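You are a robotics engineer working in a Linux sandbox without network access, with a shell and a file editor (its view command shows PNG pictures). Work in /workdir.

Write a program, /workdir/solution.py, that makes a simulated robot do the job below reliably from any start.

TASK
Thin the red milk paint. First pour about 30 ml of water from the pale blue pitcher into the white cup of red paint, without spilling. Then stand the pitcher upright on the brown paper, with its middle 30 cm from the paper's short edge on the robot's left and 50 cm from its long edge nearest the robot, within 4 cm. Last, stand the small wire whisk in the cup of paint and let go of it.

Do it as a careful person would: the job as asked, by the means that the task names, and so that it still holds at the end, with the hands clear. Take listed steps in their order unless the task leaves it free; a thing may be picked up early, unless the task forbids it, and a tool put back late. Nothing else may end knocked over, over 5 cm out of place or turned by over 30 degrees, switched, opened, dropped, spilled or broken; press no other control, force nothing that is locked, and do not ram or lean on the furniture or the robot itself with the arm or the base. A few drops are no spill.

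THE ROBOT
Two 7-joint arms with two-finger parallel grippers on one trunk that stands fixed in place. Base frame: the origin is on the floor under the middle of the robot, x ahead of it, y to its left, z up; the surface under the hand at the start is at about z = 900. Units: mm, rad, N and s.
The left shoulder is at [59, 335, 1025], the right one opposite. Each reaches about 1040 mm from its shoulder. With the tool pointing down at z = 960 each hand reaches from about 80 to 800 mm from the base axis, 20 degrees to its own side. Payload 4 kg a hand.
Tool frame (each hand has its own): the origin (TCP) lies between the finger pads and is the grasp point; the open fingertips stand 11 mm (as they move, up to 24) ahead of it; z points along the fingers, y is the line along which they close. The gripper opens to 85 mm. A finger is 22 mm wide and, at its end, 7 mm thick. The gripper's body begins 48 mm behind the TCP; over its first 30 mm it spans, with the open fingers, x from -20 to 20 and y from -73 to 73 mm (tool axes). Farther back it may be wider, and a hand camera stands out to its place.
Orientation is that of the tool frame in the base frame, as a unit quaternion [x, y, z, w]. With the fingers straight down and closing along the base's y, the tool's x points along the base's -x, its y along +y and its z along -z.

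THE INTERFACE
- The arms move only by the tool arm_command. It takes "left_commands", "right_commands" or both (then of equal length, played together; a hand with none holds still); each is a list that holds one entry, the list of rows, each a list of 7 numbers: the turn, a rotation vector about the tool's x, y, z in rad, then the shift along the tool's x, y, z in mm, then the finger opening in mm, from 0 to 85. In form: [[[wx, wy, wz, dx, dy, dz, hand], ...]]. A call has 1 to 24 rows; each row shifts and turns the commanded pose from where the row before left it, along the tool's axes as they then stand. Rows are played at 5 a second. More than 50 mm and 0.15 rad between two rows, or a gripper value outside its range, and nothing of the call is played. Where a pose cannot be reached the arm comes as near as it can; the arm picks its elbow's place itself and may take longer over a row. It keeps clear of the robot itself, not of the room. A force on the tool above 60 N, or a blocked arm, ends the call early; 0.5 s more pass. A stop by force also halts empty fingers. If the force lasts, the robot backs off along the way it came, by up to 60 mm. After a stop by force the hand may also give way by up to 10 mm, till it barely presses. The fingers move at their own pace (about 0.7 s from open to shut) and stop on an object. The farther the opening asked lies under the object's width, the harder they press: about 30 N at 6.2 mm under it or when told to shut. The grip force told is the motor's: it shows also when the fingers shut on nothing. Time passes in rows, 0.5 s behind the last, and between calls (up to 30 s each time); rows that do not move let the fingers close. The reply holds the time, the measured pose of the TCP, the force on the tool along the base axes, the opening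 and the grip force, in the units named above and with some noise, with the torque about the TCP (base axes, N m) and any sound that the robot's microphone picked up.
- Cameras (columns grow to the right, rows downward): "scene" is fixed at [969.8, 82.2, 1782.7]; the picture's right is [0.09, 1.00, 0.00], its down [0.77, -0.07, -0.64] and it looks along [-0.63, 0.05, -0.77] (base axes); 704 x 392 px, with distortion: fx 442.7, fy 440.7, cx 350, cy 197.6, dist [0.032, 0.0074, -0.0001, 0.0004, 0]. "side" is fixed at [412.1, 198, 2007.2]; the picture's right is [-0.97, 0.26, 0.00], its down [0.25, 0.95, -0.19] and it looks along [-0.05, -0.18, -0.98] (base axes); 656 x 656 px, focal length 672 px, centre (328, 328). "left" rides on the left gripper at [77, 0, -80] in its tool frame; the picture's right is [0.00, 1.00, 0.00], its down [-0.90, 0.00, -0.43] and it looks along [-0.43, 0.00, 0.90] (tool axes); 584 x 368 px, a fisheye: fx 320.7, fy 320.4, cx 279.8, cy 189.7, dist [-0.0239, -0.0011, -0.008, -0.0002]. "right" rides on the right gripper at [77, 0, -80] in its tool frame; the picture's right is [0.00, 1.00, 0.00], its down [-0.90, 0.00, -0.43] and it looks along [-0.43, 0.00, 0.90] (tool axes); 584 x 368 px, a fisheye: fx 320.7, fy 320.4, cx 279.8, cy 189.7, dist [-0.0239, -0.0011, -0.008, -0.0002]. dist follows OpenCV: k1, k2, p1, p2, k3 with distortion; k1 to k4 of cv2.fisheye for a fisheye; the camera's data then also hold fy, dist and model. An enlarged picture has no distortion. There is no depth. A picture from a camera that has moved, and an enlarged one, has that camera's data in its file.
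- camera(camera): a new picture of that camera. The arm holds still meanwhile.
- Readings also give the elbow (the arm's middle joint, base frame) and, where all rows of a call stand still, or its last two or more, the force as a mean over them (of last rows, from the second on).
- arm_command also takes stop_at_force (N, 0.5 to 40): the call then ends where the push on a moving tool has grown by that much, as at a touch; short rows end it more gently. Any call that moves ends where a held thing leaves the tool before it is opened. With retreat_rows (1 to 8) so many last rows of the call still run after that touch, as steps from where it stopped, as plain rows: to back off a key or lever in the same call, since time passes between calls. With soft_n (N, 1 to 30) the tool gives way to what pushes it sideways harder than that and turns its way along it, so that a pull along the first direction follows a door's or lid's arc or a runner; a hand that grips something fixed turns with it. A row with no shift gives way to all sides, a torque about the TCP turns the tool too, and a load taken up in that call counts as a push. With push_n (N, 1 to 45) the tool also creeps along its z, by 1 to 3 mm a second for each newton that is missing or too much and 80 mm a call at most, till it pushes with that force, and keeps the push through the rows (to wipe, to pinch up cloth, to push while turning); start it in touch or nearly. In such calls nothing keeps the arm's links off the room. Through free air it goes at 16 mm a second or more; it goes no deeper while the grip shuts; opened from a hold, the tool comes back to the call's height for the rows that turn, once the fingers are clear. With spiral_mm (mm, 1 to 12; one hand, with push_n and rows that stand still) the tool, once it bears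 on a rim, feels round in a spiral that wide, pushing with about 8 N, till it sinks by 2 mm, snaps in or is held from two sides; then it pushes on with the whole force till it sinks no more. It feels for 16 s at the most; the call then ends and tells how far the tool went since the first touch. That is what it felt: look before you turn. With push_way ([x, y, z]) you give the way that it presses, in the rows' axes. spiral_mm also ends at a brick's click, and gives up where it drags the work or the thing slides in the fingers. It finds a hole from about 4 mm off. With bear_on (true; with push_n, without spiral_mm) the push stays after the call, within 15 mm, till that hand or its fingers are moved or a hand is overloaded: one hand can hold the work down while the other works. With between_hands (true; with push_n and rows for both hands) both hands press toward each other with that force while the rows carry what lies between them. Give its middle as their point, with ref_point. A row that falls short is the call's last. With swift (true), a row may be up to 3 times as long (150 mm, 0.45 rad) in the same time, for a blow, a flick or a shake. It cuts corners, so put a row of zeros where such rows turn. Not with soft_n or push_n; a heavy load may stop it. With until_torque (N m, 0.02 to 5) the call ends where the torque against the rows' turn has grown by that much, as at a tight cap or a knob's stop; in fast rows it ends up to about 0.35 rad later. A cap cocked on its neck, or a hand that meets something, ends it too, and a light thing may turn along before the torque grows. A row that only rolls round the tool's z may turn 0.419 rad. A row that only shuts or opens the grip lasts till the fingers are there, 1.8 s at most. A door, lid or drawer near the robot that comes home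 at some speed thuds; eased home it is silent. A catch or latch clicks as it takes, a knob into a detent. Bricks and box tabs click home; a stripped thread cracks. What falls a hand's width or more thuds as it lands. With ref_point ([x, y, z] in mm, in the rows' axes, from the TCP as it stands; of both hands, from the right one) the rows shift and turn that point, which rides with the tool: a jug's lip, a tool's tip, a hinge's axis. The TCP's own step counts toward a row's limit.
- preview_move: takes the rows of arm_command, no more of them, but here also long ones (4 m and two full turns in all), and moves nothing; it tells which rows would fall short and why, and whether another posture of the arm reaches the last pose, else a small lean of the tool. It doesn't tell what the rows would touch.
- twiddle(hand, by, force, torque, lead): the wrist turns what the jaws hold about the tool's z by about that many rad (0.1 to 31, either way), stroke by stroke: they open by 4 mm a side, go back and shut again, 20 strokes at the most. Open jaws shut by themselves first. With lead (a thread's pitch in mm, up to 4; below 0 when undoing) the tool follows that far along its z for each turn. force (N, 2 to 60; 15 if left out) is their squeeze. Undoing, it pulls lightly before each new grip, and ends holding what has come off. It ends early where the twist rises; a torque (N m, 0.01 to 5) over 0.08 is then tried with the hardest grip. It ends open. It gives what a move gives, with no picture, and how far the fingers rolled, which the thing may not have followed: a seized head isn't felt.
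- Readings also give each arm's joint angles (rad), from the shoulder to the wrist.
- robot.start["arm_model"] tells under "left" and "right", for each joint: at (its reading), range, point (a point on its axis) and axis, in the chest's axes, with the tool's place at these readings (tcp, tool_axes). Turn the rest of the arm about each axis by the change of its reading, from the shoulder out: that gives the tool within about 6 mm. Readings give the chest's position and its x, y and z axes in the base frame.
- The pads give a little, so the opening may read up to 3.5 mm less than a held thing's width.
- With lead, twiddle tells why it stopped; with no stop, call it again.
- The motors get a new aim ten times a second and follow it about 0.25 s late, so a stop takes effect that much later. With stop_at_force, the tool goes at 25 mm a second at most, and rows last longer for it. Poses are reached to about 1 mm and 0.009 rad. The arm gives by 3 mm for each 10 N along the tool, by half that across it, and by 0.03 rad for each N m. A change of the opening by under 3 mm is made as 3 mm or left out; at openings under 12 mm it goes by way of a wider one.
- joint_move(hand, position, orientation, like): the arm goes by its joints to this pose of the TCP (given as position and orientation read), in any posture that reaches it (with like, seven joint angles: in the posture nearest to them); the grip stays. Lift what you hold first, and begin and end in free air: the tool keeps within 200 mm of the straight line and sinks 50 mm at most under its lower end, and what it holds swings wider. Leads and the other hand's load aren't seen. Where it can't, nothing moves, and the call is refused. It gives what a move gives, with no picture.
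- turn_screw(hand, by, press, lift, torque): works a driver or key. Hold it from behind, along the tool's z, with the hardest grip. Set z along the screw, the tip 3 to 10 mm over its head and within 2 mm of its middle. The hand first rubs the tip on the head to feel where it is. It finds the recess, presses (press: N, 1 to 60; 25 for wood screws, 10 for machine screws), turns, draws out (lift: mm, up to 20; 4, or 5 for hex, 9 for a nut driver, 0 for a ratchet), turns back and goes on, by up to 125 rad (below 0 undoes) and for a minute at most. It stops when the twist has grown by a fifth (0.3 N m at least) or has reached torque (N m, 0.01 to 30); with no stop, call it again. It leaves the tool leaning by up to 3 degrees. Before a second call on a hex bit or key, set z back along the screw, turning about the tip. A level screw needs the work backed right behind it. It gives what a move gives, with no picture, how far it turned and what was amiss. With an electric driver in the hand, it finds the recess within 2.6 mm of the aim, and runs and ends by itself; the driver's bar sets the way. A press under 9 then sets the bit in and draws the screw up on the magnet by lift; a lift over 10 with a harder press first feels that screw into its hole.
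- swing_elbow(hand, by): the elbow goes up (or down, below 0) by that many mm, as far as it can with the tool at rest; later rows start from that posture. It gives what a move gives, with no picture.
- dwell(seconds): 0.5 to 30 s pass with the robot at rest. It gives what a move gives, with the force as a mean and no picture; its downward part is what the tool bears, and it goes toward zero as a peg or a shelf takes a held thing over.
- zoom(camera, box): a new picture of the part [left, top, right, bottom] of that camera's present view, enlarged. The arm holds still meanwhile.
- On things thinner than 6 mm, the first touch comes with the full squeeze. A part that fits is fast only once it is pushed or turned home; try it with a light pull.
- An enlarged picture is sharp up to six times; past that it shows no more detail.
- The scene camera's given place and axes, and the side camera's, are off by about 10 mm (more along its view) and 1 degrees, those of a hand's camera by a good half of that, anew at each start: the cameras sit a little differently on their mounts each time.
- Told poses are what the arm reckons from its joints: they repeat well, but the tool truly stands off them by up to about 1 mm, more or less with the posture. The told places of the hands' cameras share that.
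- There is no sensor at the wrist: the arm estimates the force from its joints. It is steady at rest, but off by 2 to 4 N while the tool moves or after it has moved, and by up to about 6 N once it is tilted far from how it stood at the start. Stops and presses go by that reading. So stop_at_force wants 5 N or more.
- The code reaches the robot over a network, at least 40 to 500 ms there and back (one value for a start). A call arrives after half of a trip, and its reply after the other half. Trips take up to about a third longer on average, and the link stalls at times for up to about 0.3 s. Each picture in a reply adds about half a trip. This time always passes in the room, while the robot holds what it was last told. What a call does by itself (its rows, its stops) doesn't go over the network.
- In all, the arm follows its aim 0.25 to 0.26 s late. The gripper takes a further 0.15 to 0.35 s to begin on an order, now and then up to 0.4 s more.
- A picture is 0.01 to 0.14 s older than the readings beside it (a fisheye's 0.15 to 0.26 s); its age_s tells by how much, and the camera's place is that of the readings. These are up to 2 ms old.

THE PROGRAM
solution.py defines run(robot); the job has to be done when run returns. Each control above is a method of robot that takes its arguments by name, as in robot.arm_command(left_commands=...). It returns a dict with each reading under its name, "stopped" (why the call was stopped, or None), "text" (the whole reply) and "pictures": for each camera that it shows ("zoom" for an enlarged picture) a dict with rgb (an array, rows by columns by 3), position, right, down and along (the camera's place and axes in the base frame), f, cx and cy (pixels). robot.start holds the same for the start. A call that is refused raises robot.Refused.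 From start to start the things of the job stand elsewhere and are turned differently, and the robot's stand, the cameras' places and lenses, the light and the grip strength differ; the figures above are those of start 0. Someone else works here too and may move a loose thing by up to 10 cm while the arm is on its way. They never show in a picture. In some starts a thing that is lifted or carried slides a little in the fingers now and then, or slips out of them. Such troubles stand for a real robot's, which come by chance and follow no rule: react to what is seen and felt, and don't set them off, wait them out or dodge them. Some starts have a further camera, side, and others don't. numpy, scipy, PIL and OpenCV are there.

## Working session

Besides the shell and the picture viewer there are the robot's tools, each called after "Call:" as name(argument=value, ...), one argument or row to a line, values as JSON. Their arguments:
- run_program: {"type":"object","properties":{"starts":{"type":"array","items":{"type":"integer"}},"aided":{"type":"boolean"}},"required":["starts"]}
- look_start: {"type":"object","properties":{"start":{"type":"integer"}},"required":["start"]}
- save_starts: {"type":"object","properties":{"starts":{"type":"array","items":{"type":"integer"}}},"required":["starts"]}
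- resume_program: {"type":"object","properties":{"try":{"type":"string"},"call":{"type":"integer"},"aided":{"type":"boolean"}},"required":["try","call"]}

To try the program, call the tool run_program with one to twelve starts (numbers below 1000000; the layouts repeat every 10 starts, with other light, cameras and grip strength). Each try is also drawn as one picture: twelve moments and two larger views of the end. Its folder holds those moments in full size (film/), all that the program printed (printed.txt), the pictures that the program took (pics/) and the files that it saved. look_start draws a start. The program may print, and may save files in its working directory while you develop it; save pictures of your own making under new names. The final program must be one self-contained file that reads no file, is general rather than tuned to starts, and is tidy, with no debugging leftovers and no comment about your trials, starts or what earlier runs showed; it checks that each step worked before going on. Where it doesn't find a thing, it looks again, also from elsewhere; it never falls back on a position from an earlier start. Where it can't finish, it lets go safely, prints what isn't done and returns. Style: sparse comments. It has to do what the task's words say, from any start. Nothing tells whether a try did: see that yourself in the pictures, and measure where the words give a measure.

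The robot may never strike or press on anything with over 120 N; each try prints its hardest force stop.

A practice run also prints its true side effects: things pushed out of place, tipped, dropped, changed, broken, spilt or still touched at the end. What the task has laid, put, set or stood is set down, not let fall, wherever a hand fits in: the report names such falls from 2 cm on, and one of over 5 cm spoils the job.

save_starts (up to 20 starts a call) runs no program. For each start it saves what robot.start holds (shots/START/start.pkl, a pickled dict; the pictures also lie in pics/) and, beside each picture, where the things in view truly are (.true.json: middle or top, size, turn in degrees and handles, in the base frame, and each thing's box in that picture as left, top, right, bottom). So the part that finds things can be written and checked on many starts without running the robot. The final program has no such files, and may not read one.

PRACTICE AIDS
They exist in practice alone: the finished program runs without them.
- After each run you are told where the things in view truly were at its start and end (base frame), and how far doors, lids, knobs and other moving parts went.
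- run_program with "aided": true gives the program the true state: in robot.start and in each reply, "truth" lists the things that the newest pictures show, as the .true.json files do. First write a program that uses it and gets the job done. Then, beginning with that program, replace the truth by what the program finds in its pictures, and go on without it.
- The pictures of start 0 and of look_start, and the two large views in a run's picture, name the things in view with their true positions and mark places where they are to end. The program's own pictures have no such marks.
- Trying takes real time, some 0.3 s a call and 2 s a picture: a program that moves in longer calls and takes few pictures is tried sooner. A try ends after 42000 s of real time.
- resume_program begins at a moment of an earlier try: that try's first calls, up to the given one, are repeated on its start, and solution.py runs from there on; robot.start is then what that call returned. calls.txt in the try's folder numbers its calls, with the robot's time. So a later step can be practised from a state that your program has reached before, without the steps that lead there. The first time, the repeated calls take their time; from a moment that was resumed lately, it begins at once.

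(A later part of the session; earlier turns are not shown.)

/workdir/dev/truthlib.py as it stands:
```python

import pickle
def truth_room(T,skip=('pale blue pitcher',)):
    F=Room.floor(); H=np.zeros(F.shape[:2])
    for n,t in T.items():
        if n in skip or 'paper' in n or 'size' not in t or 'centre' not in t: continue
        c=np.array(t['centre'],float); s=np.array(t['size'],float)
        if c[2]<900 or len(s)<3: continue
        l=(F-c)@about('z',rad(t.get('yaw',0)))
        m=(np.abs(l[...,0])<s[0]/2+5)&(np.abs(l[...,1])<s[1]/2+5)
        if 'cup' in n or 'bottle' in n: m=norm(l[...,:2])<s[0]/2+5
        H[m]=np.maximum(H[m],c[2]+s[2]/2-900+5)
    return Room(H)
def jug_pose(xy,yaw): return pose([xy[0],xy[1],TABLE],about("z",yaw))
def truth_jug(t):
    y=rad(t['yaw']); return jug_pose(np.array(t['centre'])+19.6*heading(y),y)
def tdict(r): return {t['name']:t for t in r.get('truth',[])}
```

```bash
cd /workdir && cat src/c2_colour.py src/b_view.py
```

```text
# ---------------------------------------------------------------- colours

def ramp(value, zero, one):
    return np.clip((value - zero) / (one - zero), 0, 1)


def tints(view):
    """Red over green, green over blue and brightness, as logarithms counted from the brown paper's."""
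    if "tints" not in view.cache:
        r, g, b = np.moveaxis(np.log(cv2.GaussianBlur(view.rgb, (0, 0), 0.7) + 5), -1, 0)
        image = np.dstack([r - g, g - b, g])
        pixels = view.project(table_grid(16.0)[6:-4, 4:-26].reshape(-1, 3))
        samples = view.sample(image, pixels[view.usable(pixels)])
        if len(samples) < 10:
            samples = image[::16, ::16].reshape(-1, 3)
        warmth = samples[:, 0] + samples[:, 1]
        samples = samples[warmth >= np.percentile(warmth, 20)]
        if len(view.paper_tints) >= 4:
            usual = np.median(view.paper_tints[:4], 0)
            samples = np.r_[samples[norm(samples[:, :2] - usual[:2]) < 0.08], [usual] * 20]
        alike = norm(samples[:, None, :2] - samples[:, :2]) < 0.05
        view.paper_tints.append(np.median(samples[alike[alike.sum(1).argmax()]], 0))
        view.cache["tints"] = np.moveaxis(image - view.paper_tints[-1], -1, 0)
    return view.cache["tints"]


def colour(view, name):
    """How much each pixel has of the named colour, from 0 to 1."""
    if name not in view.cache:
        u, v, light = tints(view)
        recipes = {
            "pale": lambda: ramp(u + v, -0.05, -0.3) * ramp(light, -1.3, -0.7),
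            "blue": lambda: ramp(u, -0.04, -0.17) * ramp(v, 0.0, -0.08) * ramp(u - v, 0.16, 0.08) * ramp(light, -1.3, -0.7),
            "red": lambda: ramp(u - v, 0.15, 0.6),
            "paper": lambda: ramp(np.hypot(u, 0.8 * v), 0.12, 0.07) * ramp(light, -1.1, -0.8),
        }
        view.cache[name] = recipes[name]().astype(np.float32)
    return view.cache[name]


def layer(views, name, grid):
    """The colour at each grid point, as the mean of the views that show the point."""
    total, count = 0.0, 0.0
    for view in views:
        pixels = view.project(grid)
        seen = view.usable(pixels)
        total, count = total + seen * view.sample(colour(view, name), pixels), count + seen
    return (total / np.maximum(count, 1)).astype(np.float32), count > 0


# ---------------------------------------------------------------- shapes, as lists of convex parts

def ring(radius, height):
    return radius * heading(np.arange(48) * np.pi / 24) + height * UP


def lathe(rings):
    return [np.r_[a, b] for a, b in zip(rings, rings[1:])]


def tube(points, width, thickness):
    """Rings along a curve in the xz plane."""
    across = np.cross(unit(np.gradient(points, axis=0)), [0, 1, 0])
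    c, s, _ = heading(np.arange(12) * np.pi / 6).T[..., None]
    return [p + c * a * thickness / 2 + s * [0, width / 2, 0] for p, a in zip(points, across)]


def jug_rings():
    """The pitcher's frame: origin under the body's axis, x toward the spout."""
    rings = [ring(radius, height) for height, radius in [
        (0, 42), (15, 56), (30, 63.7), (45, 66.6), (60, 66.6), (75, 64), (90, 58.8), (105, 53.4), (116, 48.5)]]
    angle, knots = np.abs(np.degrees(wrap(np.arange(48) * np.pi / 24))), [0, 7.5, 15, 30, 60, 90, 135, 180]
    rim = ring(1, 1) * np.interp(angle, knots, [72, 70.8, 67.3, 58.2, 53.6, 51.6, 54.5, 58.8])[:, None]
    rim[:, 2] = np.interp(angle, knots, [147, 146.5, 146.5, 143.5, 142.5, 141, 143.3, 145.5])
    return rings + [rings[-1] + (rim - rings[-1]) * [0.3, 0.3, 0.5], rim]


JUG_LIP = np.array([72, 0, 147.0])
JUG_MIDDLE = np.array([-12, 0, 0.0])
JUG_HANDLE = np.array([[-60, 0, 39], [-88, 0, 60], [-99, 0, 79], [-103, 0, 103], [-96, 0, 135], [-85, 0, 150], [-72, 0, 140],
                       [-52, 0, 125.0]])
JUG_BODY = lathe(jug_rings())
JUG_EAR = lathe(tube(JUG_HANDLE, 16, 13))
JUG = JUG_BODY + JUG_EAR
CUP_RIM, CUP_RADIUS = 75.0, 57.0
# The whisk's frame: origin in the middle of the handle, x toward the wires.
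WHISK_HANDLE = lathe(tube(np.array([[-42, 0, 0], [42, 0, 0.0]]), 11, 11))
WHISK_HEAD = np.array([104.5, 0, 0])
SHAPES = {"pitcher": JUG, "cup": lathe([ring(46, 0), ring(60, CUP_RIM)]),
          "whisk": WHISK_HANDLE + lathe(tube(np.array([[42, 0, 0], [125, 0, 0.0]]), 34, 34))}


def silhouette(view, T, shape):
    mask = np.zeros(view.rgb.shape[:2], np.uint8)
    for part in shape:
        corners = np.clip(view.project(carry(T, part)), -2000, 2000)
        cv2.fillConvexPoly(mask, cv2.convexHull(np.round(corners * 16).astype(np.int32)), 1, shift=4)
    return mask


def outline(view, T, shape):
    """Points of the shape on its outline in the view, and the outward directions in the picture."""
    points, normals = [], []
    for part in shape:
        pixels = view.project(carry(T, part))
        order = cv2.convexHull(pixels.astype(np.float32), returnPoints=False).ravel()
        for a, b in zip(order, np.roll(order, -1)):
            side = pixels[b] - pixels[a]
            t = (np.arange(min(int(norm(side) / 3) + 1, 30)) + 0.5) / min(int(norm(side) / 3) + 1, 30)
            points.append(part[a] + np.outer(t, part[b] - part[a]))
            normals.append(np.tile(unit([side[1], -side[0]]), (len(t), 1)))
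    points, normals = np.concatenate(points), np.concatenate(normals)
    pixels = view.project(carry(T, points))
    mask = silhouette(view, T, shape).astype(np.float32)
    outer = (view.sample(mask, pixels + 1.8 * normals) < 0.1) & (view.sample(mask, pixels + 5 * normals) < 0.1)
    return points[outer], normals[outer]


def edges_near(view, name, pixels, normals, reach):
    """How far out along each normal the colour ends, and how clearly."""
    steps = np.linspace(-1.5, 1.5, 37) * reach
    lines = pixels[:, None] + steps[:, None] * normals[:, None]
    profile = view.sample(colour(view, name), lines)
    fall = -ndimage.gaussian_filter1d(profile, 2.5, axis=1, order=1)[:, 6:-6] * 6.3
    fall *= np.exp(-0.3 * (steps[6:-6] / reach) ** 2)
    weights = np.maximum(fall - 0.7 * fall.max(1, keepdims=True), 1e-9)
    weights *= np.abs(np.arange(25) - fall.argmax(1)[:, None]) < 4
    return weights @ steps[6:-6] / weights.sum(1), fall.max(1) * view.usable(lines).all(1)


def fit_shape(views, name, shape, T, freedom, reaches=(14, 8, 4, 3)):
    """Moves the shape till its outline lies on the colour's edges; freedom is the likely error of the pose, in its
    own axes. Also gives the share of the visible outline that found an edge."""
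    freedom, x = np.array(freedom, float), np.zeros(6)

    def moved(x):
        return T @ pose(x[:3] * freedom[:3], rotation(x[3:] * freedom[3:]))

    for reach in reaches:
        found, shown = [], 0
        for view in views:
            points, normals = outline(view, moved(x), shape)
            pixels = view.project(carry(moved(x), points))
            scale = view.focal[0] / norm(place_of(T) - view.eye)
            out, clear = edges_near(view, name, pixels, normals, max(reach * scale, 3))
            good, shown = clear > 0.25, shown + view.usable(pixels).sum()
            found.append((view, points[good], normals[good], (pixels * normals).sum(1)[good] + out[good], max(scale, 0.8)))

        def misfit(x):
            return np.concatenate([((view.project(carry(moved(x), points)) * normals).sum(1) - at) / scale / (reach / 3)
                                   for view, points, normals, at, scale in found] + [x])

        fit = optimize.least_squares(misfit, x, loss="cauchy")
        x = fit.x
    return moved(x), (np.abs(fit.fun[:-6]) < 2.2).sum() / max(shown, 60)

# ---------------------------------------------------------------- pictures

class View:
    """A picture from a hand's camera, whose pose is corrected by its mount error."""

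    def __init__(self, picture, camera, mount_error, tool, opening, paper_tints):
        self.rgb = np.ascontiguousarray(picture["rgb"]).astype(np.float32)
        self.camera, self.mount_error, self.tool, self.opening = camera, mount_error, tool, opening
        self.paper_tints = paper_tints
        self.told = pose(picture["position"], np.array([picture[k] for k in ("right", "down", "along")], float).T)
        self.focal = np.array([picture["f"], picture.get("fy", picture["f"])], float)
        self.centre = np.array([picture["cx"], picture["cy"]], float) - 0.5
        self.model, self.dist = picture.get("model"), picture.get("dist")
        self.size = np.array(self.rgb.shape[1::-1])
        self.cache = {}

    def pose(self, error=None):
        error = self.mount_error if error is None else error
        axes = axes_of(self.tool)
        return pose(place_of(self.told) + axes @ error[:3], rotation(axes @ error[3:]) @ axes_of(self.told))

    @property
    def eye(self):
        return place_of(self.pose())

    def project(self, points):
        T = self.pose()
        local = (points - place_of(T)) @ axes_of(T)
        xy, z = local[..., :2], local[..., 2:]
        if self.model == "fisheye":
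            angle = np.minimum(np.arctan2(norm(xy)[..., None], z), 1.35)
            xy = unit(xy) * angle * np.polyval(np.r_[self.dist[::-1], 1], angle ** 2)
        else:
            xy = xy / np.maximum(z, 1e-3)
            if self.model == "radial":
                k1, k2, _, _, k3 = self.dist
                xy = xy * np.polyval([k3, k2, k1, 1], np.minimum(norm(xy)[..., None] ** 2, 2))
        return xy * self.focal + self.centre

    def rays(self, pixels):
        xy = (np.asarray(pixels, float) - self.centre) / self.focal
        seen = norm(xy)[..., None]
        r = seen
        if self.model:
            terms = np.r_[self.dist[::-1], 1] if self.model == "fisheye" else [self.dist[4], self.dist[1], self.dist[0], 1]
            for _ in range(8):
                r = seen / np.polyval(terms, np.minimum(r ** 2, 2))
        angle = r if self.model == "fisheye" else np.arctan(r)
        return np.concatenate([unit(xy) * np.sin(angle), np.cos(angle)], -1) @ axes_of(self.pose()).T

    def on_plane(self, pixels, height):
        rays = self.rays(pixels)
        return self.eye + rays * (height - self.eye[2]) / np.minimum(rays[..., 2:], -1e-3)

    def sample(self, image, pixels, outside=0.0):
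        flat = np.clip(pixels, -99, 9999).reshape(-1, 2).astype(np.float32)
        padded = np.resize(flat, (len(flat) // 1024 + 1, 1024, 2))
        values = cv2.remap(image, padded, None, cv2.INTER_LINEAR, borderValue=(outside,) * 3)
        return values.reshape((-1,) + image.shape[2:])[:len(flat)].reshape(pixels.shape[:-1] + image.shape[2:])

    @property
    def free(self):
        """1 where the picture is not taken up by the hand's own fingers."""
        if "free" not in self.cache:
            mask = np.ones(self.rgb.shape[:2], np.float32)
            mask[[0, -1]], mask[:, [0, -1]] = 0, 0
            half = self.opening / 2
            boxes = [(15, half - 4, half + 15, -25, 28), (22, half - 6, half + 38, -60, -15), (24, -5, half, -60, -36)]
            for x, y0, y1, z0, z1 in boxes:
                for side in (1, -1):
                    grid = np.meshgrid([-x, 0, x], side * np.linspace(y0, y1, 3), np.linspace(z0, z1, 3))
                    corners = self.project(carry(self.tool, np.stack(grid, -1).reshape(-1, 3)))
                    cv2.fillConvexPoly(mask, cv2.convexHull(np.clip(corners, -4000, 4000).astype(np.int32)), 0)
            self.cache["free"] = mask
        return self.cache["free"]

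    def usable(self, pixels):
        return self.sample(self.free, pixels) > 0.99

    def box_round(self, points, margin=0.0):
        pixels = self.project(points)
        return np.r_[np.maximum(pixels.min(0) - margin, 0), np.minimum(pixels.max(0) + margin, self.size)]


def camera_poses(eye, target, rolls):
    """Tool poses that put the hand's camera at eye, looking at target."""
    along = unit(target - eye)
    right = unit(np.cross(along, [-1.0, 0, 0.3]))
    R = np.stack([right, np.cross(along, right), along], -1)
    return pose(eye, R[..., None, :, :] @ about("z", np.asarray(rolls, float))).reshape(-1, 4, 4) @ inv(CAMERA)
```

```bash
cd /workdir && cat dev/off.py; sed -n 60,200p runs/053_start528/calls.txt | cut -c1-170; cat runs/053_start528/printed.txt
```

```text
import pickle,sys,time,glob
for f in sorted(glob.glob('/workdir/src/[a-d]*.py')): exec(compile(open(f).read(),f,'exec'))
def load(n):
    V,T,S=pickle.load(open(f'/workdir/runs/013_start{n}/survey.pkl','rb'))
    err={h:np.zeros(6) for h in HANDS}
    P={h:[] for h in HANDS}
    return [View(p,h,err[h],t,o,P[h]) for h,p,t,o in V],T,S,err
def mont(ims,cols,name='m.png',s=1):
    ims=[np.clip(i,0,255).astype(np.uint8) for i in ims]; ims=[np.dstack([i]*3) if i.ndim==2 else i for i in ims]
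    H=max(i.shape[0] for i in ims); W=max(i.shape[1] for i in ims); ims=[np.pad(i,((0,H-i.shape[0]),(0,W-i.shape[1]),(0,0))) for i in ims]
    while len(ims)%cols: ims.append(ims[0]*0)
    im=np.vstack([np.hstack(ims[i:i+cols]) for i in range(0,len(ims),cols)])[...,::-1]
    cv2.imwrite('/workdir/dev/'+name,cv2.resize(im,None,fx=s,fy=s,interpolation=cv2.INTER_AREA))
def cal(n):
    V,T,S,err=load(n); E=pickle.load(open('/workdir/dev/errs.pkl','rb'))[n]
    for h in HANDS: err[h][:]=E[h]
    return V,T,S
exec(open('/workdir/dev/truthlib.py').read())
def rec(run):
    L=pickle.load(open(glob.glob('/workdir/runs/'+run)[0]+'/log.pkl','rb'))
    P={h:[] for h in HANDS}
    for e in L:
        e['v']=View({**e['pic'],'rgb':cv2.imdecode(e['pic']['rgb'],1)},e['camera'],e['err'],e['tools'][e['camera']],e['opening'][e['camera']],P[e['camera']])
    for e in L[:9]: tints(e['v'])
    return L
def label(im,t):
    im=np.ascontiguousarray(np.clip(im,0,255).astype(np.uint8)); cv2.putText(im,t,(4,22),0,.7,(255,255,0),2); return im
def draw(im,v,T,shape,col=(255,0,0)):
    pts,_=outline(v,T,shape)
    for p in v.project(carry(T,pts)).clip(-9,2000): cv2.circle(im,tuple(p.astype(int)),1,col,-1)
    return im
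60 139.0 s dwell
61 139.8 s arm_command
62 140.6 s arm_command
63 141.4 s arm_command
64 142.2 s arm_command
65 143.0 s arm_command
66 143.8 s arm_command
67 144.6 s arm_command
68 146.1 s arm_command
69 161.1 s joint_move
70 162.1 s arm_command
71 163.3 s arm_command
72 163.4 s camera
73 164.7 s arm_command
74 164.8 s camera
75 167.8 s arm_command
76 169.2 s arm_command
77 171.1 s arm_command
78 172.7 s arm_command
79 172.8 s camera
80 174.4 s arm_command
81 176.4 s arm_command
82 177.8 s arm_command
83 179.2 s arm_command
84 181.2 s arm_command
85 181.3 s camera
86 182.3 s arm_command
87 183.7 s arm_command
88 195.3 s joint_move
89 196.4 s arm_command
90 197.6 s arm_command
91 197.7 s camera
92 198.8 s arm_command
93 199.0 s camera
94 201.8 s arm_command
95 203.2 s arm_command
96 205.3 s arm_command
97 206.9 s arm_command
98 207.0 s camera
99 208.6 s arm_command
100 213.4 s arm_command
101 213.5 s camera
102 218.9 s arm_command
103 219.0 s camera
104 223.2 s arm_command
105 223.3 s camera
106 225.0 s arm_command
107 225.1 s camera
108 225.3 s zoom
109 228.4 s arm_command
110 228.5 s zoom
111 229.4 s arm_command
112 229.5 s zoom
113 230.3 s arm_command
114 230.5 s zoom
115 231.3 s arm_command
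116 231.4 s zoom
117 232.4 s arm_command
118 232.5 s zoom
119 233.4 s arm_command
120 233.5 s zoom
121 234.4 s arm_command
122 234.5 s zoom
123 235.4 s arm_command
124 235.5 s zoom
125 236.4 s arm_command
126 236.5 s zoom
127 237.4 s arm_command
128 237.5 s zoom
129 238.3 s arm_command
130 238.5 s zoom
131 239.3 s arm_command
132 239.4 s zoom
133 240.3 s arm_command
134 240.4 s zoom
135 241.3 s arm_command
136 241.4 s zoom
137 242.3 s arm_command
138 242.4 s zoom
139 243.8 s arm_command
140 243.9 s zoom
141 244.9 s arm_command
142 245.1 s zoom
143 245.9 s arm_command
144 246.0 s zoom
145 246.9 s arm_command
146 247.0 s zoom
147 247.9 s arm_command
148 248.0 s zoom
149 248.9 s arm_command
150 249.0 s zoom
151 250.1 s arm_command
152 250.2 s zoom
153 251.1 s arm_command
154 251.2 s zoom
155 252.1 s arm_command
156 252.2 s zoom
157 254.1 s arm_command
158 257.2 s dwell
159 257.3 s zoom
160 257.5 s zoom
161 257.7 s zoom
162 261.1 s arm_command
163 265.0 s arm_command
164 265.1 s camera
165 268.0 s arm_command
166 269.6 s dwell
167 272.0 s arm_command
168 274.2 s arm_command
169 275.6 s arm_command
170 280.2 s dwell
171 282.0 s arm_command
172 285.3 s joint_move
173 285.4 s camera
174 287.4 s joint_move
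175 287.5 s camera
176 289.1 s joint_move
177 289.3 s camera
178 291.1 s arm_command
179 297.3 s joint_move
180 297.4 s camera
181 299.5 s joint_move
182 299.6 s camera
183 304.0 s joint_move
184 304.1 s camera
185 306.9 s joint_move
186 307.1 s camera
187 310.1 s joint_move
188 311.9 s joint_move
189 313.7 s arm_command
190 317.1 s arm_command
191 321.3 s joint_move
Trying again: the pitcher slid in the fingers.
Stopped: did not find the pitcher. Not done: stand the pitcher on its place; stand the whisk in the cup.
```

```bash
cd /workdir && cat src/a_base.py
```

```text
"""Thin the red paint: pour 30 ml from the pitcher, stand the pitcher on the paper, stand the whisk in the cup."""
import collections
import copy
import time

import cv2
import numpy as np
from scipy import ndimage, optimize, spatial

UP = np.array([0.0, 0.0, 1.0])
TABLE = 900.0
POUR_ML = 30.0
FROM_LEFT, FROM_NEAR = 300.0, 500.0
UNSURVEYED_HEIGHT = 80.0
HANDS = ("left", "right")
OUT_OF_REACH = "out of reach"
rad = np.radians


class Trouble(Exception):
    """A step cannot be done."""


class Again(Trouble):
    """Things are not as planned; the step is to be planned anew."""


# ---------------------------------------------------------------- geometry (poses are 4 x 4, also stacked)

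def unit(v):
    v = np.asarray(v, float)
    return v / (np.linalg.norm(v, axis=-1, keepdims=True) + 1e-12)


def norm(v):
    return np.linalg.norm(v, axis=-1)


def wrap(angle):
    return (angle + np.pi) % (2 * np.pi) - np.pi


def heading(angle):
    angle = np.asarray(angle, float)
    return np.stack([np.cos(angle), np.sin(angle), 0 * angle], -1)


def skew(v):
    x, y, z = np.moveaxis(v, -1, 0)
    o = 0 * x
    return np.stack([o, -z, y, z, o, -x, -y, x, o], -1).reshape(v.shape[:-1] + (3, 3))


def rotation(w):
    w = np.asarray(w, float)
    angle, k = norm(w)[..., None, None], skew(unit(w))
    return np.eye(3) + np.sin(angle) * k + (1 - np.cos(angle)) * k @ k


def rotvec(R):
    v = np.stack([R[..., 2, 1] - R[..., 1, 2], R[..., 0, 2] - R[..., 2, 0], R[..., 1, 0] - R[..., 0, 1]], -1)
    return unit(v) * np.arctan2(norm(v), np.trace(R, axis1=-2, axis2=-1) - 1)[..., None]


def about(axis, angle):
    return rotation(np.multiply.outer(angle, np.eye(3)["xyz".index(axis)]))


def pose(p=(0, 0, 0), R=np.eye(3)):
    p = np.asarray(p, float)
    T = np.zeros(np.broadcast_shapes(p.shape[:-1], R.shape[:-2]) + (4, 4))
    T[..., :3, :3], T[..., :3, 3], T[..., 3, 3] = R, p, 1
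    return T


def place_of(T):
    return T[..., :3, 3]


def axes_of(T):
    return T[..., :3, :3]


def shifted(T, by):
    return pose(place_of(T) + by, axes_of(T))


def carry(T, points):
    return points @ np.swapaxes(axes_of(T), -1, -2) + place_of(T)[..., None, :]


inv = np.linalg.inv


def turn_between(A, B):
    return rotvec(np.swapaxes(axes_of(A), -1, -2) @ axes_of(B))


def blend(A, B, steps):
    """Poses after A up to B, along a new first axis."""
    t = np.arange(1, steps + 1) / steps
    A, B = np.broadcast_arrays(A, B)
    return pose(place_of(A) + np.multiply.outer(t, place_of(B) - place_of(A)),
                axes_of(A) @ rotation(np.multiply.outer(t, turn_between(A, B))))


def quaternion(R):
    m = R + R.T - np.trace(R) * np.eye(3)
    v = np.array([R[2, 1] - R[1, 2], R[0, 2] - R[2, 0], R[1, 0] - R[0, 1]])
    return np.linalg.eigh(np.block([[m, v[:, None]], [v, np.trace(R)]]))[1][:, -1]


def from_quaternion(q):
    q = unit(q)
    k = skew(q[:3])
    return np.eye(3) + 2 * q[3] * k + 2 * k @ k


# ---------------------------------------------------------------- the arms

HAND_BALLS = np.array([[0, 4, 4, 13], [0, -4, 4, 13], [0, 10, -22, 15], [0, -10, -22, 15], [0, 24, -62, 22], [0, -24, -62, 22],
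                       [0, 0, -105, 42], [0, 0, -155, 46], [77, 0, -85, 26], [58, 22, -178, 28], [58, -22, -178, 28]], float)
HAND_SPREAD = np.outer([0.5, -0.5, 0.5, -0.5, 0.34, -0.34, 0, 0, 0, 0, 0], [0, 1, 0])
LINK_BALLS = [(1, 3, t, 50) for t in np.linspace(0, 1, 7)] + [(3, 5, t, 47) for t in np.linspace(0.2, 1, 5)] \
    + [(5, 6, t, 46) for t in (0.35, 0.7)]
BALL_RADII = np.r_[[b[3] for b in LINK_BALLS], HAND_BALLS[:, 3]]
FINGERS = len(LINK_BALLS) + np.arange(4)
TRUNK_RADIUS = 45
CAMERA = pose([77, 0, -80], np.array([[0, 1, 0], unit([-0.9025, 0, -0.4308]), unit([-0.4308, 0, 0.9025])]).T)


class Arm:
    """Kinematics of one arm, for many postures at once."""

    def __init__(self, start, name):
        model = start["arm_model"][name]
        chest = pose(start["chest position"], np.array(start["chest axes"]).T)
        self.at = np.array(model["at"])
        self.low, self.high = np.array(model["range"]).T
        self.points = carry(chest, np.array(model["point"]))
        self.axes = unit(np.array(model["axis"]) @ axes_of(chest).T)
        self.cross = skew(self.axes)
        self.tool = chest @ pose(model["tcp"], from_quaternion(quaternion(np.array(model["tool_axes"]).T)))
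        self.shoulder = self.points[1]
        self.foot = np.linspace(self.shoulder - 180 * UP, self.shoulder, 4)
        self.rng = np.random.default_rng(0)

    def forward(self, q):
        d = (q - self.at)[..., None, None]
        turns = np.eye(3) + np.sin(d) * self.cross + (1 - np.cos(d)) * (self.cross @ self.cross)
        R, t = np.tile(np.eye(3), (len(q), 1, 1)), np.zeros((len(q), 3))
        points, axes = np.empty((2, len(q), 7, 3))
        for i in range(7):
            points[:, i], axes[:, i] = R @ self.points[i] + t, R @ self.axes[i]
            R = R @ turns[:, i]
            t = points[:, i] - R @ self.points[i]
        return pose(t, R) @ self.tool, points, axes

    def solve(self, goal, q, rounds, margin=0.0):
        """Least joint change from q to each goal; also tells which goals were reached."""
        for i in range(rounds + 1):
            T, points, axes = self.forward(q)
            miss = np.c_[(place_of(goal) - place_of(T)) / 300, rotvec(axes_of(goal) @ np.swapaxes(axes_of(T), 1, 2))]
            if i == rounds:
                return q, norm(miss) < 0.008
            miss *= np.minimum(1, 0.5 / (norm(miss) + 1e-9))[:, None]
            J = np.concatenate([np.cross(axes, place_of(T)[:, None] - points) / 300, axes], 2)
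            push = (J @ miss[..., None])[..., 0]
            J[((q <= self.low + margin) & (push < 0)) | ((q >= self.high - margin) & (push > 0))] = 0
            step = J @ np.linalg.solve(np.swapaxes(J, 1, 2) @ J + 0.001 * np.eye(6), miss[..., None])
            q = np.clip(q + step[..., 0], self.low + margin, self.high - margin)

    def postures(self, goals, near, tries):
        """Different postures that reach the goals, with the index of each one's goal."""
        index = np.repeat(np.arange(len(goals)), tries)
        q = self.rng.uniform([-1.6, -0.3, -1.3, 0.5, -2.8, -1.9, -2.9], [2.2, 1.2, 1.3, 2, 2.8, 1.9, 2.9], (len(index), 7))
        q[::tries] = near
        q, reached = self.solve(goals[index], q, 25, 0.07)
        return q[reached], index[reached]

    def slack(self, q):
        return np.minimum(q - self.low, self.high - q).min(-1)

    def balls(self, q, opening=85.0):
        T, points, _ = self.forward(q)
        links = np.stack([points[:, a] * (1 - t) + points[:, b] * t for a, b, t, _ in LINK_BALLS], 1)
        return np.concatenate([links, carry(T, HAND_BALLS[:, :3] + opening * HAND_SPREAD)], 1)

    def own_gap(self, balls):
        """Clearance from the trunk, from the arm's own foot and from its upper arm."""
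        trunk = norm(balls[..., :2]) - BALL_RADII - TRUNK_RADIUS
        outer, radii = balls[:, 11:], BALL_RADII[11:]
        inner = np.concatenate([np.broadcast_to(self.foot, (len(balls), 4, 3)), balls[:, 1:4]], 1)
        return np.minimum(trunk.min(1), (norm(outer[:, :, None] - inner[:, None]).min(2) - radii - 50).min(1))


def gap_between(balls, radii, others, other_radii):
    gaps = spatial.distance.cdist(others, balls.reshape(-1, 3))
    gaps -= other_radii[:, None]
    return (gaps.min(0).reshape(balls.shape[:-1]) - radii).min(-1)


# ---------------------------------------------------------------- the link to the robot

class Body:
    def __init__(self, robot):
        self.robot = robot
        self.now = dict(robot.start)
        self.arms = {hand: Arm(robot.start, hand) for hand in HANDS}
        self.asked = {hand: min(85.0, self.now[hand + "_opening"]) for hand in HANDS}
        self.mount_error = {hand: np.zeros(6) for hand in HANDS}
        self.paper_tints = {hand: [] for hand in HANDS}
        self.frame = np.concatenate([np.outer(np.arange(850, 1400, 50), UP)] + [arm.foot for arm in self.arms.values()])

    def call(self, name, **arguments):
        reply = getattr(self.robot, name)(**arguments)
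        self.now.update(reply)
        return reply

    def tool(self, hand):
        return pose(self.now[hand + "_position"], from_quaternion(self.now[hand + "_orientation"]))

    def joints(self, hand):
        return np.array(self.now[hand + "_joint angles"])

    def balls(self, hand):
        return self.arms[hand].balls(self.joints(hand)[None], self.opening(hand))[0]

    def opening(self, hand):
        return self.now[hand + "_opening"]

    def force(self, hand):
        return np.array(self.now[hand + "_contact_force"])

    def wait(self, seconds):
        return self.call("dwell", seconds=seconds)

    def rows(self, hand, start, path):
        steps = inv(np.concatenate([start[None], path[:-1]])) @ path
        return np.c_[rotvec(axes_of(steps)), place_of(steps), np.full(len(path), self.asked[hand])].tolist()

    def follow(self, hand, waypoints, step=35.0, turn=0.1, ease=False, start=None, **options):
        """Runs the tool through the waypoints, reckoned from start if given; tells why it stopped early, or None."""
        start = self.tool(hand) if start is None else start
        path = paced(np.concatenate([start[None], np.reshape(waypoints, (-1, 4, 4))]), step, turn, ease)
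        for first in range(0, len(path), 24):
            part = path[first:first + 24]
            reply = self.call("arm_command", **{hand + "_commands": [self.rows(hand, start, part)]}, **options)
            if reply["stopped"]:
                return reply["stopped"]
            start = part[-1]
            miss = inv(start) @ self.tool(hand)
            if norm(place_of(miss)) > 14 or norm(rotvec(axes_of(miss))) > 0.08:
                return OUT_OF_REACH
        return None

    def shift(self, hand, by, step, **options):
        return self.follow(hand, [shifted(self.tool(hand), by)], step, **options)

    def set_fingers(self, hand, opening):
        self.asked[hand] = float(opening)
        self.call("arm_command", **{hand + "_commands": [[[0, 0, 0, 0, 0, 0, float(opening)]] * 2]})

    def let_go_at(self, hand, waypoints, opening, back, rise):
        """In one call the hand goes there, opens and draws back, while the other one rises; tells whether all that ran."""
        start, second = self.tool(hand), other(hand)
        rows = self.rows(hand, start, paced(np.concatenate([start[None], waypoints]), 16, 0.04, False))
        rows.append([0, 0, 0, 0, 0, 0, opening])
        leaving = [[0, 0, 0, 0, 0, -back / 4, opening]] * 4 + rows[-1:]
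        waiting = [[0, 0, 0, 0, 0, 0, self.asked[second]]] * len(rows)
        rising = self.rows(second, self.tool(second), blend(self.tool(second), shifted(self.tool(second), rise * UP), 5))
        reply = self.call("arm_command", **{hand + "_commands": [rows + leaving], second + "_commands": [waiting + rising]})
        if self.opening(hand) > opening - 10:
            self.asked[hand] = float(opening)
        return not reply["stopped"] and norm(place_of(inv(waypoints[-1]) @ self.tool(hand)) - [0, 0, -back]) < 8

    def bear_down(self, hand, force):
        """The hand goes on pressing down till it is moved."""
        self.call("arm_command", **{hand + "_commands": [[[0, 0, 0, 0, 0, 0, self.asked[hand]]] * 4]},
                  push_n=float(force), push_way=(-UP @ axes_of(self.tool(hand))).tolist(), bear_on=True)

    def jump(self, hand, q):
        """Goes to a posture by the joints; tells whether it got there."""
        goal = self.arms[hand].forward(q[None])[0][0]
        try:
            reply = self.call("joint_move", hand=hand, position=place_of(goal).tolist(),
                              orientation=quaternion(axes_of(goal)).tolist(), like=q.tolist())
        except self.robot.Refused:
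            return False
        return not reply["stopped"] and norm(place_of(self.tool(hand)) - place_of(goal)) < 10

    def look(self, camera):
        return self.view(camera, self.call("camera", camera=camera)["pictures"][camera])

    def zoom(self, camera, box):
        return self.view(camera, self.call("zoom", camera=camera, box=[int(v) for v in box])["pictures"]["zoom"])

    def view(self, camera, picture):
        return View(picture, camera, self.mount_error[camera], self.tool(camera), self.opening(camera), self.paper_tints[camera])


def paced(waypoints, step, turn, ease):
    """Rows of even length along the waypoints, shorter at each call's ends if eased."""
    A, B = waypoints[:-1], waypoints[1:]
    turns = turn_between(A, B)
    lengths = np.maximum(norm(place_of(B) - place_of(A)) / step, norm(turns) / turn) + 1e-9
    marks = np.r_[0, np.cumsum(lengths)]
    count = int(np.ceil(marks[-1]))
    while True:
        k = np.arange(count)
        to_end = np.minimum(np.minimum(k % 24, 23 - k % 24), count - 1 - k)
        weights = np.minimum(1, (to_end + 1) / 4) if ease else np.ones(count)
        if weights.sum() >= marks[-1]:
            break
        count += 1
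    at = np.cumsum(weights) / weights.sum() * marks[-1]
    i = np.clip(np.searchsorted(marks, at) - 1, 0, len(A) - 1)
    t = ((at - marks[i]) / lengths[i])[:, None]
    return pose(place_of(A)[i] * (1 - t) + place_of(B)[i] * t, axes_of(A)[i] @ rotation(turns[i] * t))


def other(hand):
    return HANDS[1 - HANDS.index(hand)]
```

```bash
cd /workdir && cat src/c3_find.py | sed -n 1,160p; sed -n 1,140p src/d_plan.py
```

```text
# ---------------------------------------------------------------- finding things

def disc(inner, outer, step):
    reach = np.arange(-(outer // step), outer // step + 1) * step
    distance = np.hypot(*np.meshgrid(reach, reach))
    kernel = ((distance >= inner) & (distance <= outer)).astype(np.float32)
    return kernel / kernel.sum()


def best_spot(score, grid):
    i = np.unravel_index(score.argmax(), score.shape)
    return grid[i], score[i]


def find_jug(views):
    step = 5.0
    grid = table_grid(step)
    score = sum(cv2.filter2D(layer(views, "blue", grid + height * UP)[0], -1, disc(0, radius, step))
                for height, radius in ((20, 52), (60, 64), (120, 48))) / 3
    spot, score = best_spot(score, grid)
    if score < 0.45:
        return None
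    views = sorted(views, key=lambda view: norm(view.eye - spot))[:6]
    T, _ = fit_shape(views, "blue", JUG_BODY, pose(spot), [20, 20, 0, 0, 0, 0], (25, 10))
    turned, covered = T @ pose(R=about("z", rad(np.arange(0, 360, 8.0)))), 0
    for view in views:
        gain = (2 * colour(view, "blue") - 0.8) * view.free * (1 - silhouette(view, T, JUG_BODY[:-2]))
        covered = covered + np.array([gain[silhouette(view, J, JUG_BODY[-2:] + JUG_EAR) > 0].sum() for J in turned])
    return refind_jug(views, turned[covered.argmax()])


def refind_jug(views, T):
    T, share = fit_shape(views, "blue", JUG, T, [15, 15, 0, 0, 0, 0.2])
    return T if share > 0.55 else None


def find_cup(views):
    """A pale rim with red paint under it."""
    step = 4.0
    grid = table_grid(step)
    paint = cv2.filter2D(layer(views, "red", grid + 44 * UP)[0], -1, disc(0, 40, step))
    rim = cv2.filter2D(layer(views, "pale", grid + CUP_RIM * UP)[0], -1, disc(50, 60, step))
    spot, score = best_spot(np.minimum(paint, 0.6) * rim, grid)
    return refind_cup(views, pose(spot)) if score > 0.12 else None


def refind_cup(views, T):
    """Lays a ring on the bright ridge of the rim."""
    reach = np.arange(-95, 96.0)
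    grid = place_of(T) + np.stack(np.meshgrid(reach, reach, CUP_RIM, indexing="ij"), -1)[:, :, 0]
    total, weights = 0.0, 1e-9
    for view in views:
        pixels = view.project(grid)
        image = view.sample(np.log(view.rgb[..., 2] + 8), pixels)
        ridge = np.clip(10 * (cv2.GaussianBlur(image, (0, 0), 1) - cv2.GaussianBlur(image, (0, 0), 4)), -1, 1)
        weight = ndimage.minimum_filter(view.usable(pixels), 7) * (300 / norm(view.eye - place_of(T))) ** 4
        total, weights = total + weight * ridge, weights + weight
    kernel = disc(CUP_RADIUS - 1.5, CUP_RADIUS + 1.5, 1.0)
    shown = cv2.filter2D((weights > 1e-6).astype(np.float32), -1, kernel)
    score = (cv2.filter2D((total / weights).astype(np.float32), -1, kernel) / np.maximum(shown, 0.4))[65:-65, 65:-65]
    peak = summit(score)
    return None if peak is None or score.max() < 0.45 else shifted(T, np.r_[peak - 30, 0])


def find_whisk(views):
    """The whisk lying on the table: a thin red bar with pale wires at one end."""
    step = 2.0
    grid = table_grid(step, TABLE + 8)
    red, pale = layer(views, "red", grid)[0], layer(views, "pale", grid)[0]
    i, j = np.nonzero(red > 0.5)
    if not len(i):
        return None
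    yaws = rad(np.arange(0, 360, 4.0))

    def probe(image, xs, ys):
        offsets = np.einsum("yab,pb->pya", about("z", yaws), [[x, y, 0] for x in xs for y in ys]) / step
        padded = np.pad(image, 60)
        return sum(padded[i[:, None] + 60 + o[:, 0], j[:, None] + 60 + o[:, 1]] for o in np.round(offsets).astype(int)) / len(offsets)

    length = np.linspace(-36, 36, 7)
    score = probe(red, length, [0]) - probe(red, length, [-10, 10]) - probe(red, [-50, 52, 60], [0]) \
        + np.minimum(probe(pale, [52, 60, 68, 76], [-2, 2]), 0.4)
    k, y = np.unravel_index(score.argmax(), score.shape)
    if score[k, y] < 0.6:
        return None
    return refind_whisk(views, pose(grid[i[k], j[k]], about("z", yaws[y]) @ about("y", -rad(4.5))))


def refind_whisk(views, T):
    T, share = fit_shape(views, "red", WHISK_HANDLE, T, [6, 6, 0, 0, 0, 0.1], (7, 4, 3))
    return T if share > 0.42 else None


FIND = {"pitcher": find_jug, "cup": find_cup, "whisk": find_whisk}
REFIND = {"pitcher": refind_jug, "cup": refind_cup, "whisk": refind_whisk}


def largest(mask):
    labels, _ = ndimage.label(ndimage.binary_opening(mask, iterations=2))
    return labels == 1 + np.bincount(labels.ravel(), minlength=2)[1:].argmax()


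def fit_line(along, across):
    """Slope and offset of the line that most of the points lie on."""
    offsets = across - np.outer(np.linspace(-0.3, 0.3, 61), along)
    votes = np.exp(-0.5 * ((offsets[:, :, None] - offsets[:, None]) / 6) ** 2).sum(2)
    s, k = np.unravel_index(votes.argmax(), votes.shape)
    close = np.abs(offsets[s] - offsets[s, k]) < 12
    return np.polyfit(along[close], across[close], 1)


def find_stand(views):
    """The place on the paper where the pitcher is to stand."""
    step = 4.0
    grid = table_grid(step) - [30, 0, 0]
    paper, seen = layer(views, "paper", grid)
    sheet = largest(paper > 0.5)
    rows, columns = np.flatnonzero(sheet.sum(1) > 40), np.flatnonzero(sheet.sum(0) > 40)
    last, first = sheet.shape[1] - 1 - sheet[rows, ::-1].argmax(1), sheet[:, columns].argmax(0)
    left = grid[rows, last][seen[rows, np.minimum(last + 3, sheet.shape[1] - 1)]]
    near = grid[first, columns][seen[np.maximum(first - 3, 0), columns]]
    if min(len(left), len(near)) < 30:
        return None
    (a, left_at), (b, near_at) = fit_line(left[:, 0], left[:, 1] + step / 2), fit_line(near[:, 1], near[:, 0] - step / 2)
    return np.r_[np.linalg.solve([[-a, 1], [1, -b]], [left_at - FROM_LEFT * np.hypot(1, a), near_at + FROM_NEAR * np.hypot(1, b)]), TABLE]


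def height_map(views, things):
    """Heights of what else is on the table: space is taken where no view shows paper through it."""
    floor = Room.floor()
    sheet = np.argwhere(largest(layer(views, "paper", floor)[0] > 0.4))[:, ::-1].astype(np.int32)
    sheet = cv2.fillConvexPoly(np.zeros(floor.shape[:2], np.float32), cv2.convexHull(sheet), 1)
    inner = cv2.erode(sheet, np.ones((3, 3)))
    cells = floor[:, :, None] + (np.arange(22) + 0.5)[:, None] * Room.CELL * UP
    clear, taken = 0, 0
    for view in views:
        pixels = view.project(cells)
        known = cv2.dilate(sum(silhouette(view, T, SHAPES[name]) for name, T in things.items()), np.ones((9, 9)))
        ground = (view.on_plane(pixels, TABLE) - Room.LOW)[..., 1::-1] / Room.CELL
        telling = (view.sample(view.free * (known == 0), pixels) > 0.99) & (view.sample(inner, ground) > 0.5)
        bare = view.sample(cv2.erode(colour(view, "paper"), np.ones((3, 3))), pixels) > 0.5
        clear, taken = clear + (telling & bare), taken + (telling & ~bare)
    heights = np.cumprod((clear == 0) & (taken >= 2), 2).sum(2) * Room.CELL
    heights[:, np.flatnonzero(sheet.sum(0) > 20).max() + 9:] = UNSURVEYED_HEIGHT
    return ndimage.maximum_filter(heights, 3)


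def paint_levels(view, cup, facing, low, high):
    """The height at which the liquid ends on the cup's inner wall, at several headings. Paint is redder than the
    wall, water on top of it less so."""
    heights = low[:, None] + np.arange(0, high, 0.05)
    directions = heading(facing[:, None] + rad(np.linspace(-4, 4, 15)))
    points = place_of(cup) + directions[:, :, None] * (43 + 0.11 * heights)[:, None, :, None] + heights[:, None, :, None] * UP
    rgb = view.sample(view.rgb, view.project(points)) + 4
    redness = np.median(np.log(rgb[..., 0] / rgb[..., 1]), 1)
    sign = -1 if np.percentile(redness[:, :40], 75) > 0.55 else 1
    edge = sign * ndimage.gaussian_filter1d(redness, 10, axis=1, order=1, mode="nearest")
    return heights[np.arange(len(heights)), edge.argmax(1)]


# ---------------------------------------------------------------- planning

BALLS = {
    "pitcher": np.array([[0, 0, 66, 65], [0, 0, 110, 50], [48, 0, 131, 15], [65, 0, 142, 7]]
                        + [[*p, 26] for p in np.r_[ring(33, 26)[::6], ring(42, 48)[::6]]]
                        + [[*p, 10] for p in ring(46, 136)[::5]] + [[*p, 11] for p in JUG_HANDLE]),
    "cup": np.array([[*p, 24] for p in np.r_[ring(38, 55)[::4], ring(28, 22)[::8]]]),
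    "whisk": np.array([[-38, 0, 0, 7], [-12, 0, 0, 7], [14, 0, 0, 7], [40, 0, 0, 7], [72, 0, 0, 12], [104, 0, 0, 17.0]])}
Grip = collections.namedtuple("Grip", "open held back")
GRIPS = {"pitcher": Grip(85, 60, 80), "whisk": Grip(25, 10, 110)}
CARRY_HEIGHT = 18.0
LIFTING_BEND = 0.55  # with less bend in the elbow, the arm cannot make up for the pitcher's sag
JUG_CENTRE = np.array([0, 0, 55.0])
FIRST_TILT, DRY_TILT, MOST_TILT = rad([38, 57, 78])
TILTS = np.linspace(FIRST_TILT, MOST_TILT, 5)


def angles_of(T):
    """Heading and downward tilt of a pose's x."""
    return np.arctan2(-T[..., 0, 1], T[..., 1, 1]), np.arctan2(-T[..., 2, 0], T[..., 2, 2])


def jug_grip(side, lean):
    """The tool in the pitcher's frame: one finger in the neck, the other behind the handle."""
    down = np.array([[0, side, 0], [side, 0, 0], [0, 0, -1.0]]).T
    return pose([-76.5, 0, 117], about("y", rad(15)) @ down @ about("y", lean))


def pinch(place, side, lean):
    """The tool in a thing's frame: from above, with a finger on each side of its handle."""
    return pose(place, about("y", -lean) @ np.diag([side, -side, -1.0]))


def pouring(cup, yaw, tilt):
    """The pitcher's pose at a tilt, with its lip toward the cup's middle and its belly clear of the rim."""
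    yaw, tilt = np.broadcast_arrays(yaw, tilt)
    back = np.interp(np.degrees(tilt), [30, 45, 60], [42, 19, 13])
    high = np.interp(np.degrees(tilt), [30, 45, 60, 75], [165, 133, 108, 102])
    R = about("z", yaw) @ about("y", tilt)
    return pose(place_of(cup) - heading(yaw) * back[..., None] + high[..., None] * UP - R @ JUG_LIP, R)


def pressing(cup, bearing, pitch):
    """The tool that comes from this bearing and lays its open fingers on the cup's rim."""
    R = about("z", bearing + np.pi) @ about("y", pitch) @ np.array([[0, 0, 1], [0, -1, 0], [1, 0, 0.0]]).T
    return pose(place_of(cup) + CUP_RIM * UP + 24 * heading(bearing) + R @ [11, 0, -2], R)


def whisk_in_cup(cup, bearing, roll, above=0.0):
    """The whisk with its wires on the cup's bottom and its handle on the rim, or on its way there."""
    R = about("z", bearing + np.pi) @ about("y", rad(41 if above else 37.5)) @ about("x", roll)
    return pose(place_of(cup) + (20.5 + above) * UP - max(26 - above / 3, 0) * heading(bearing) - R @ WHISK_HEAD, R)


class Room:
    """Distances to whatever stands on the table, from a map of heights and from balls."""
    CELL = 10.0
    LOW = np.array([60.0, -700.0, TABLE])
    SHAPE = (92, 150, 30)

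    def __init__(self, heights):
        self.balls, self.radii = np.array([[0, 0, -9e3]]), np.zeros(1)
        solid = np.arange(self.SHAPE[2]) * self.CELL <= np.broadcast_to(heights, self.SHAPE[:2])[..., None]
        self.field = ndimage.distance_transform_edt(~solid).astype(np.float32) * self.CELL

    @classmethod
    def floor(cls):
        return cls.LOW + np.stack(np.meshgrid(*map(np.arange, cls.SHAPE[:2]), 0, indexing="ij"), -1)[:, :, 0] * cls.CELL

    def beside(self, balls, radii):
        room = copy.copy(self)
        room.balls, room.radii = np.r_[self.balls, balls], np.r_[self.radii, radii]
        return room

    def including(self, name, T):
        return self.beside(carry(T, BALLS[name][:, :3]), BALLS[name][:, 3])

    def gap(self, points, radii):
        at = (points - self.LOW) / self.CELL
        inside = np.clip(at, 0, np.array(self.SHAPE) - 1)
        distance = ndimage.map_coordinates(self.field, np.moveaxis(inside, -1, 0), order=1)
        standing = (np.hypot(distance, norm(at - inside) * self.CELL) - radii).min(-1)
        return np.minimum(standing, gap_between(points, radii, self.balls, self.radii))

    def gap_of(self, name, T):
        return self.gap(carry(T, BALLS[name][:, :3]), BALLS[name][:, 3])


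class Ways(dict):
    """Ways to do a step, as arrays with one entry for each way. Ease below 0 is unfit, 1 is ample."""
    __getattr__ = dict.__getitem__

    def __call__(self, index):
        return Ways({key: value[index] for key, value in self.items()})

    @property
    def merit(self):
        return np.sqrt(np.maximum(self.ease, 0)) - self.cost

    @property
    def top(self):
        return self.merit[self.ease > 0].max(initial=-2)

    def best(self, count, kind=None):
        """The best that are fit; only one of each kind, if kinds are given."""
        order = np.argsort(-self.merit)
        order = order[self.ease[order] > 0]
        if kind is not None:
            order = order[np.sort(np.unique(np.round(kind[order]), axis=0, return_index=True)[1])]
        return self(order[:count])

    def times(self, options):
        """Each of these ways with each of the options."""
        i, j = combinations(np.arange(len(self.ease)), np.arange(len(options.ease)))
        a, b = self(i), options(j)
        return Ways({**a, **b}, ease=np.minimum(a.ease, b.ease), cost=a.cost + b.cost)


def combinations(*lists):
    return [grid.ravel() for grid in np.meshgrid(*lists, indexing="ij")]


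def ease_of(arm, q, room, opening, fingers=True):
    """How well a posture keeps off joint limits, full stretch and obstacles."""
    balls = arm.balls(q, opening)
    keep = np.ones(len(BALL_RADII), bool)
    keep[:3], keep[FINGERS] = False, fingers
    return np.min([(arm.slack(q) - 0.08) / 0.25, (np.abs(q[:, 3]) - 0.2) / 0.4, (arm.own_gap(balls) - 25) / 50,
                   (room.gap(balls[:, keep], BALL_RADII[keep]) - 8) / 30, np.ones(len(q))], 0)


def track(arm, q, ease, paths, room, opening, fingers=True):
    """Follows tool paths (ways x steps) as the arm would; gives the postures and each way's least ease."""
    postures, q, ease = np.zeros(paths.shape[:2] + (7,)), q.copy(), ease.copy()
    for step in range(paths.shape[1]):
        live = np.flatnonzero(ease > 0)
        if len(live):
            new, reached = arm.solve(paths[live, step], q[live], 4)
```

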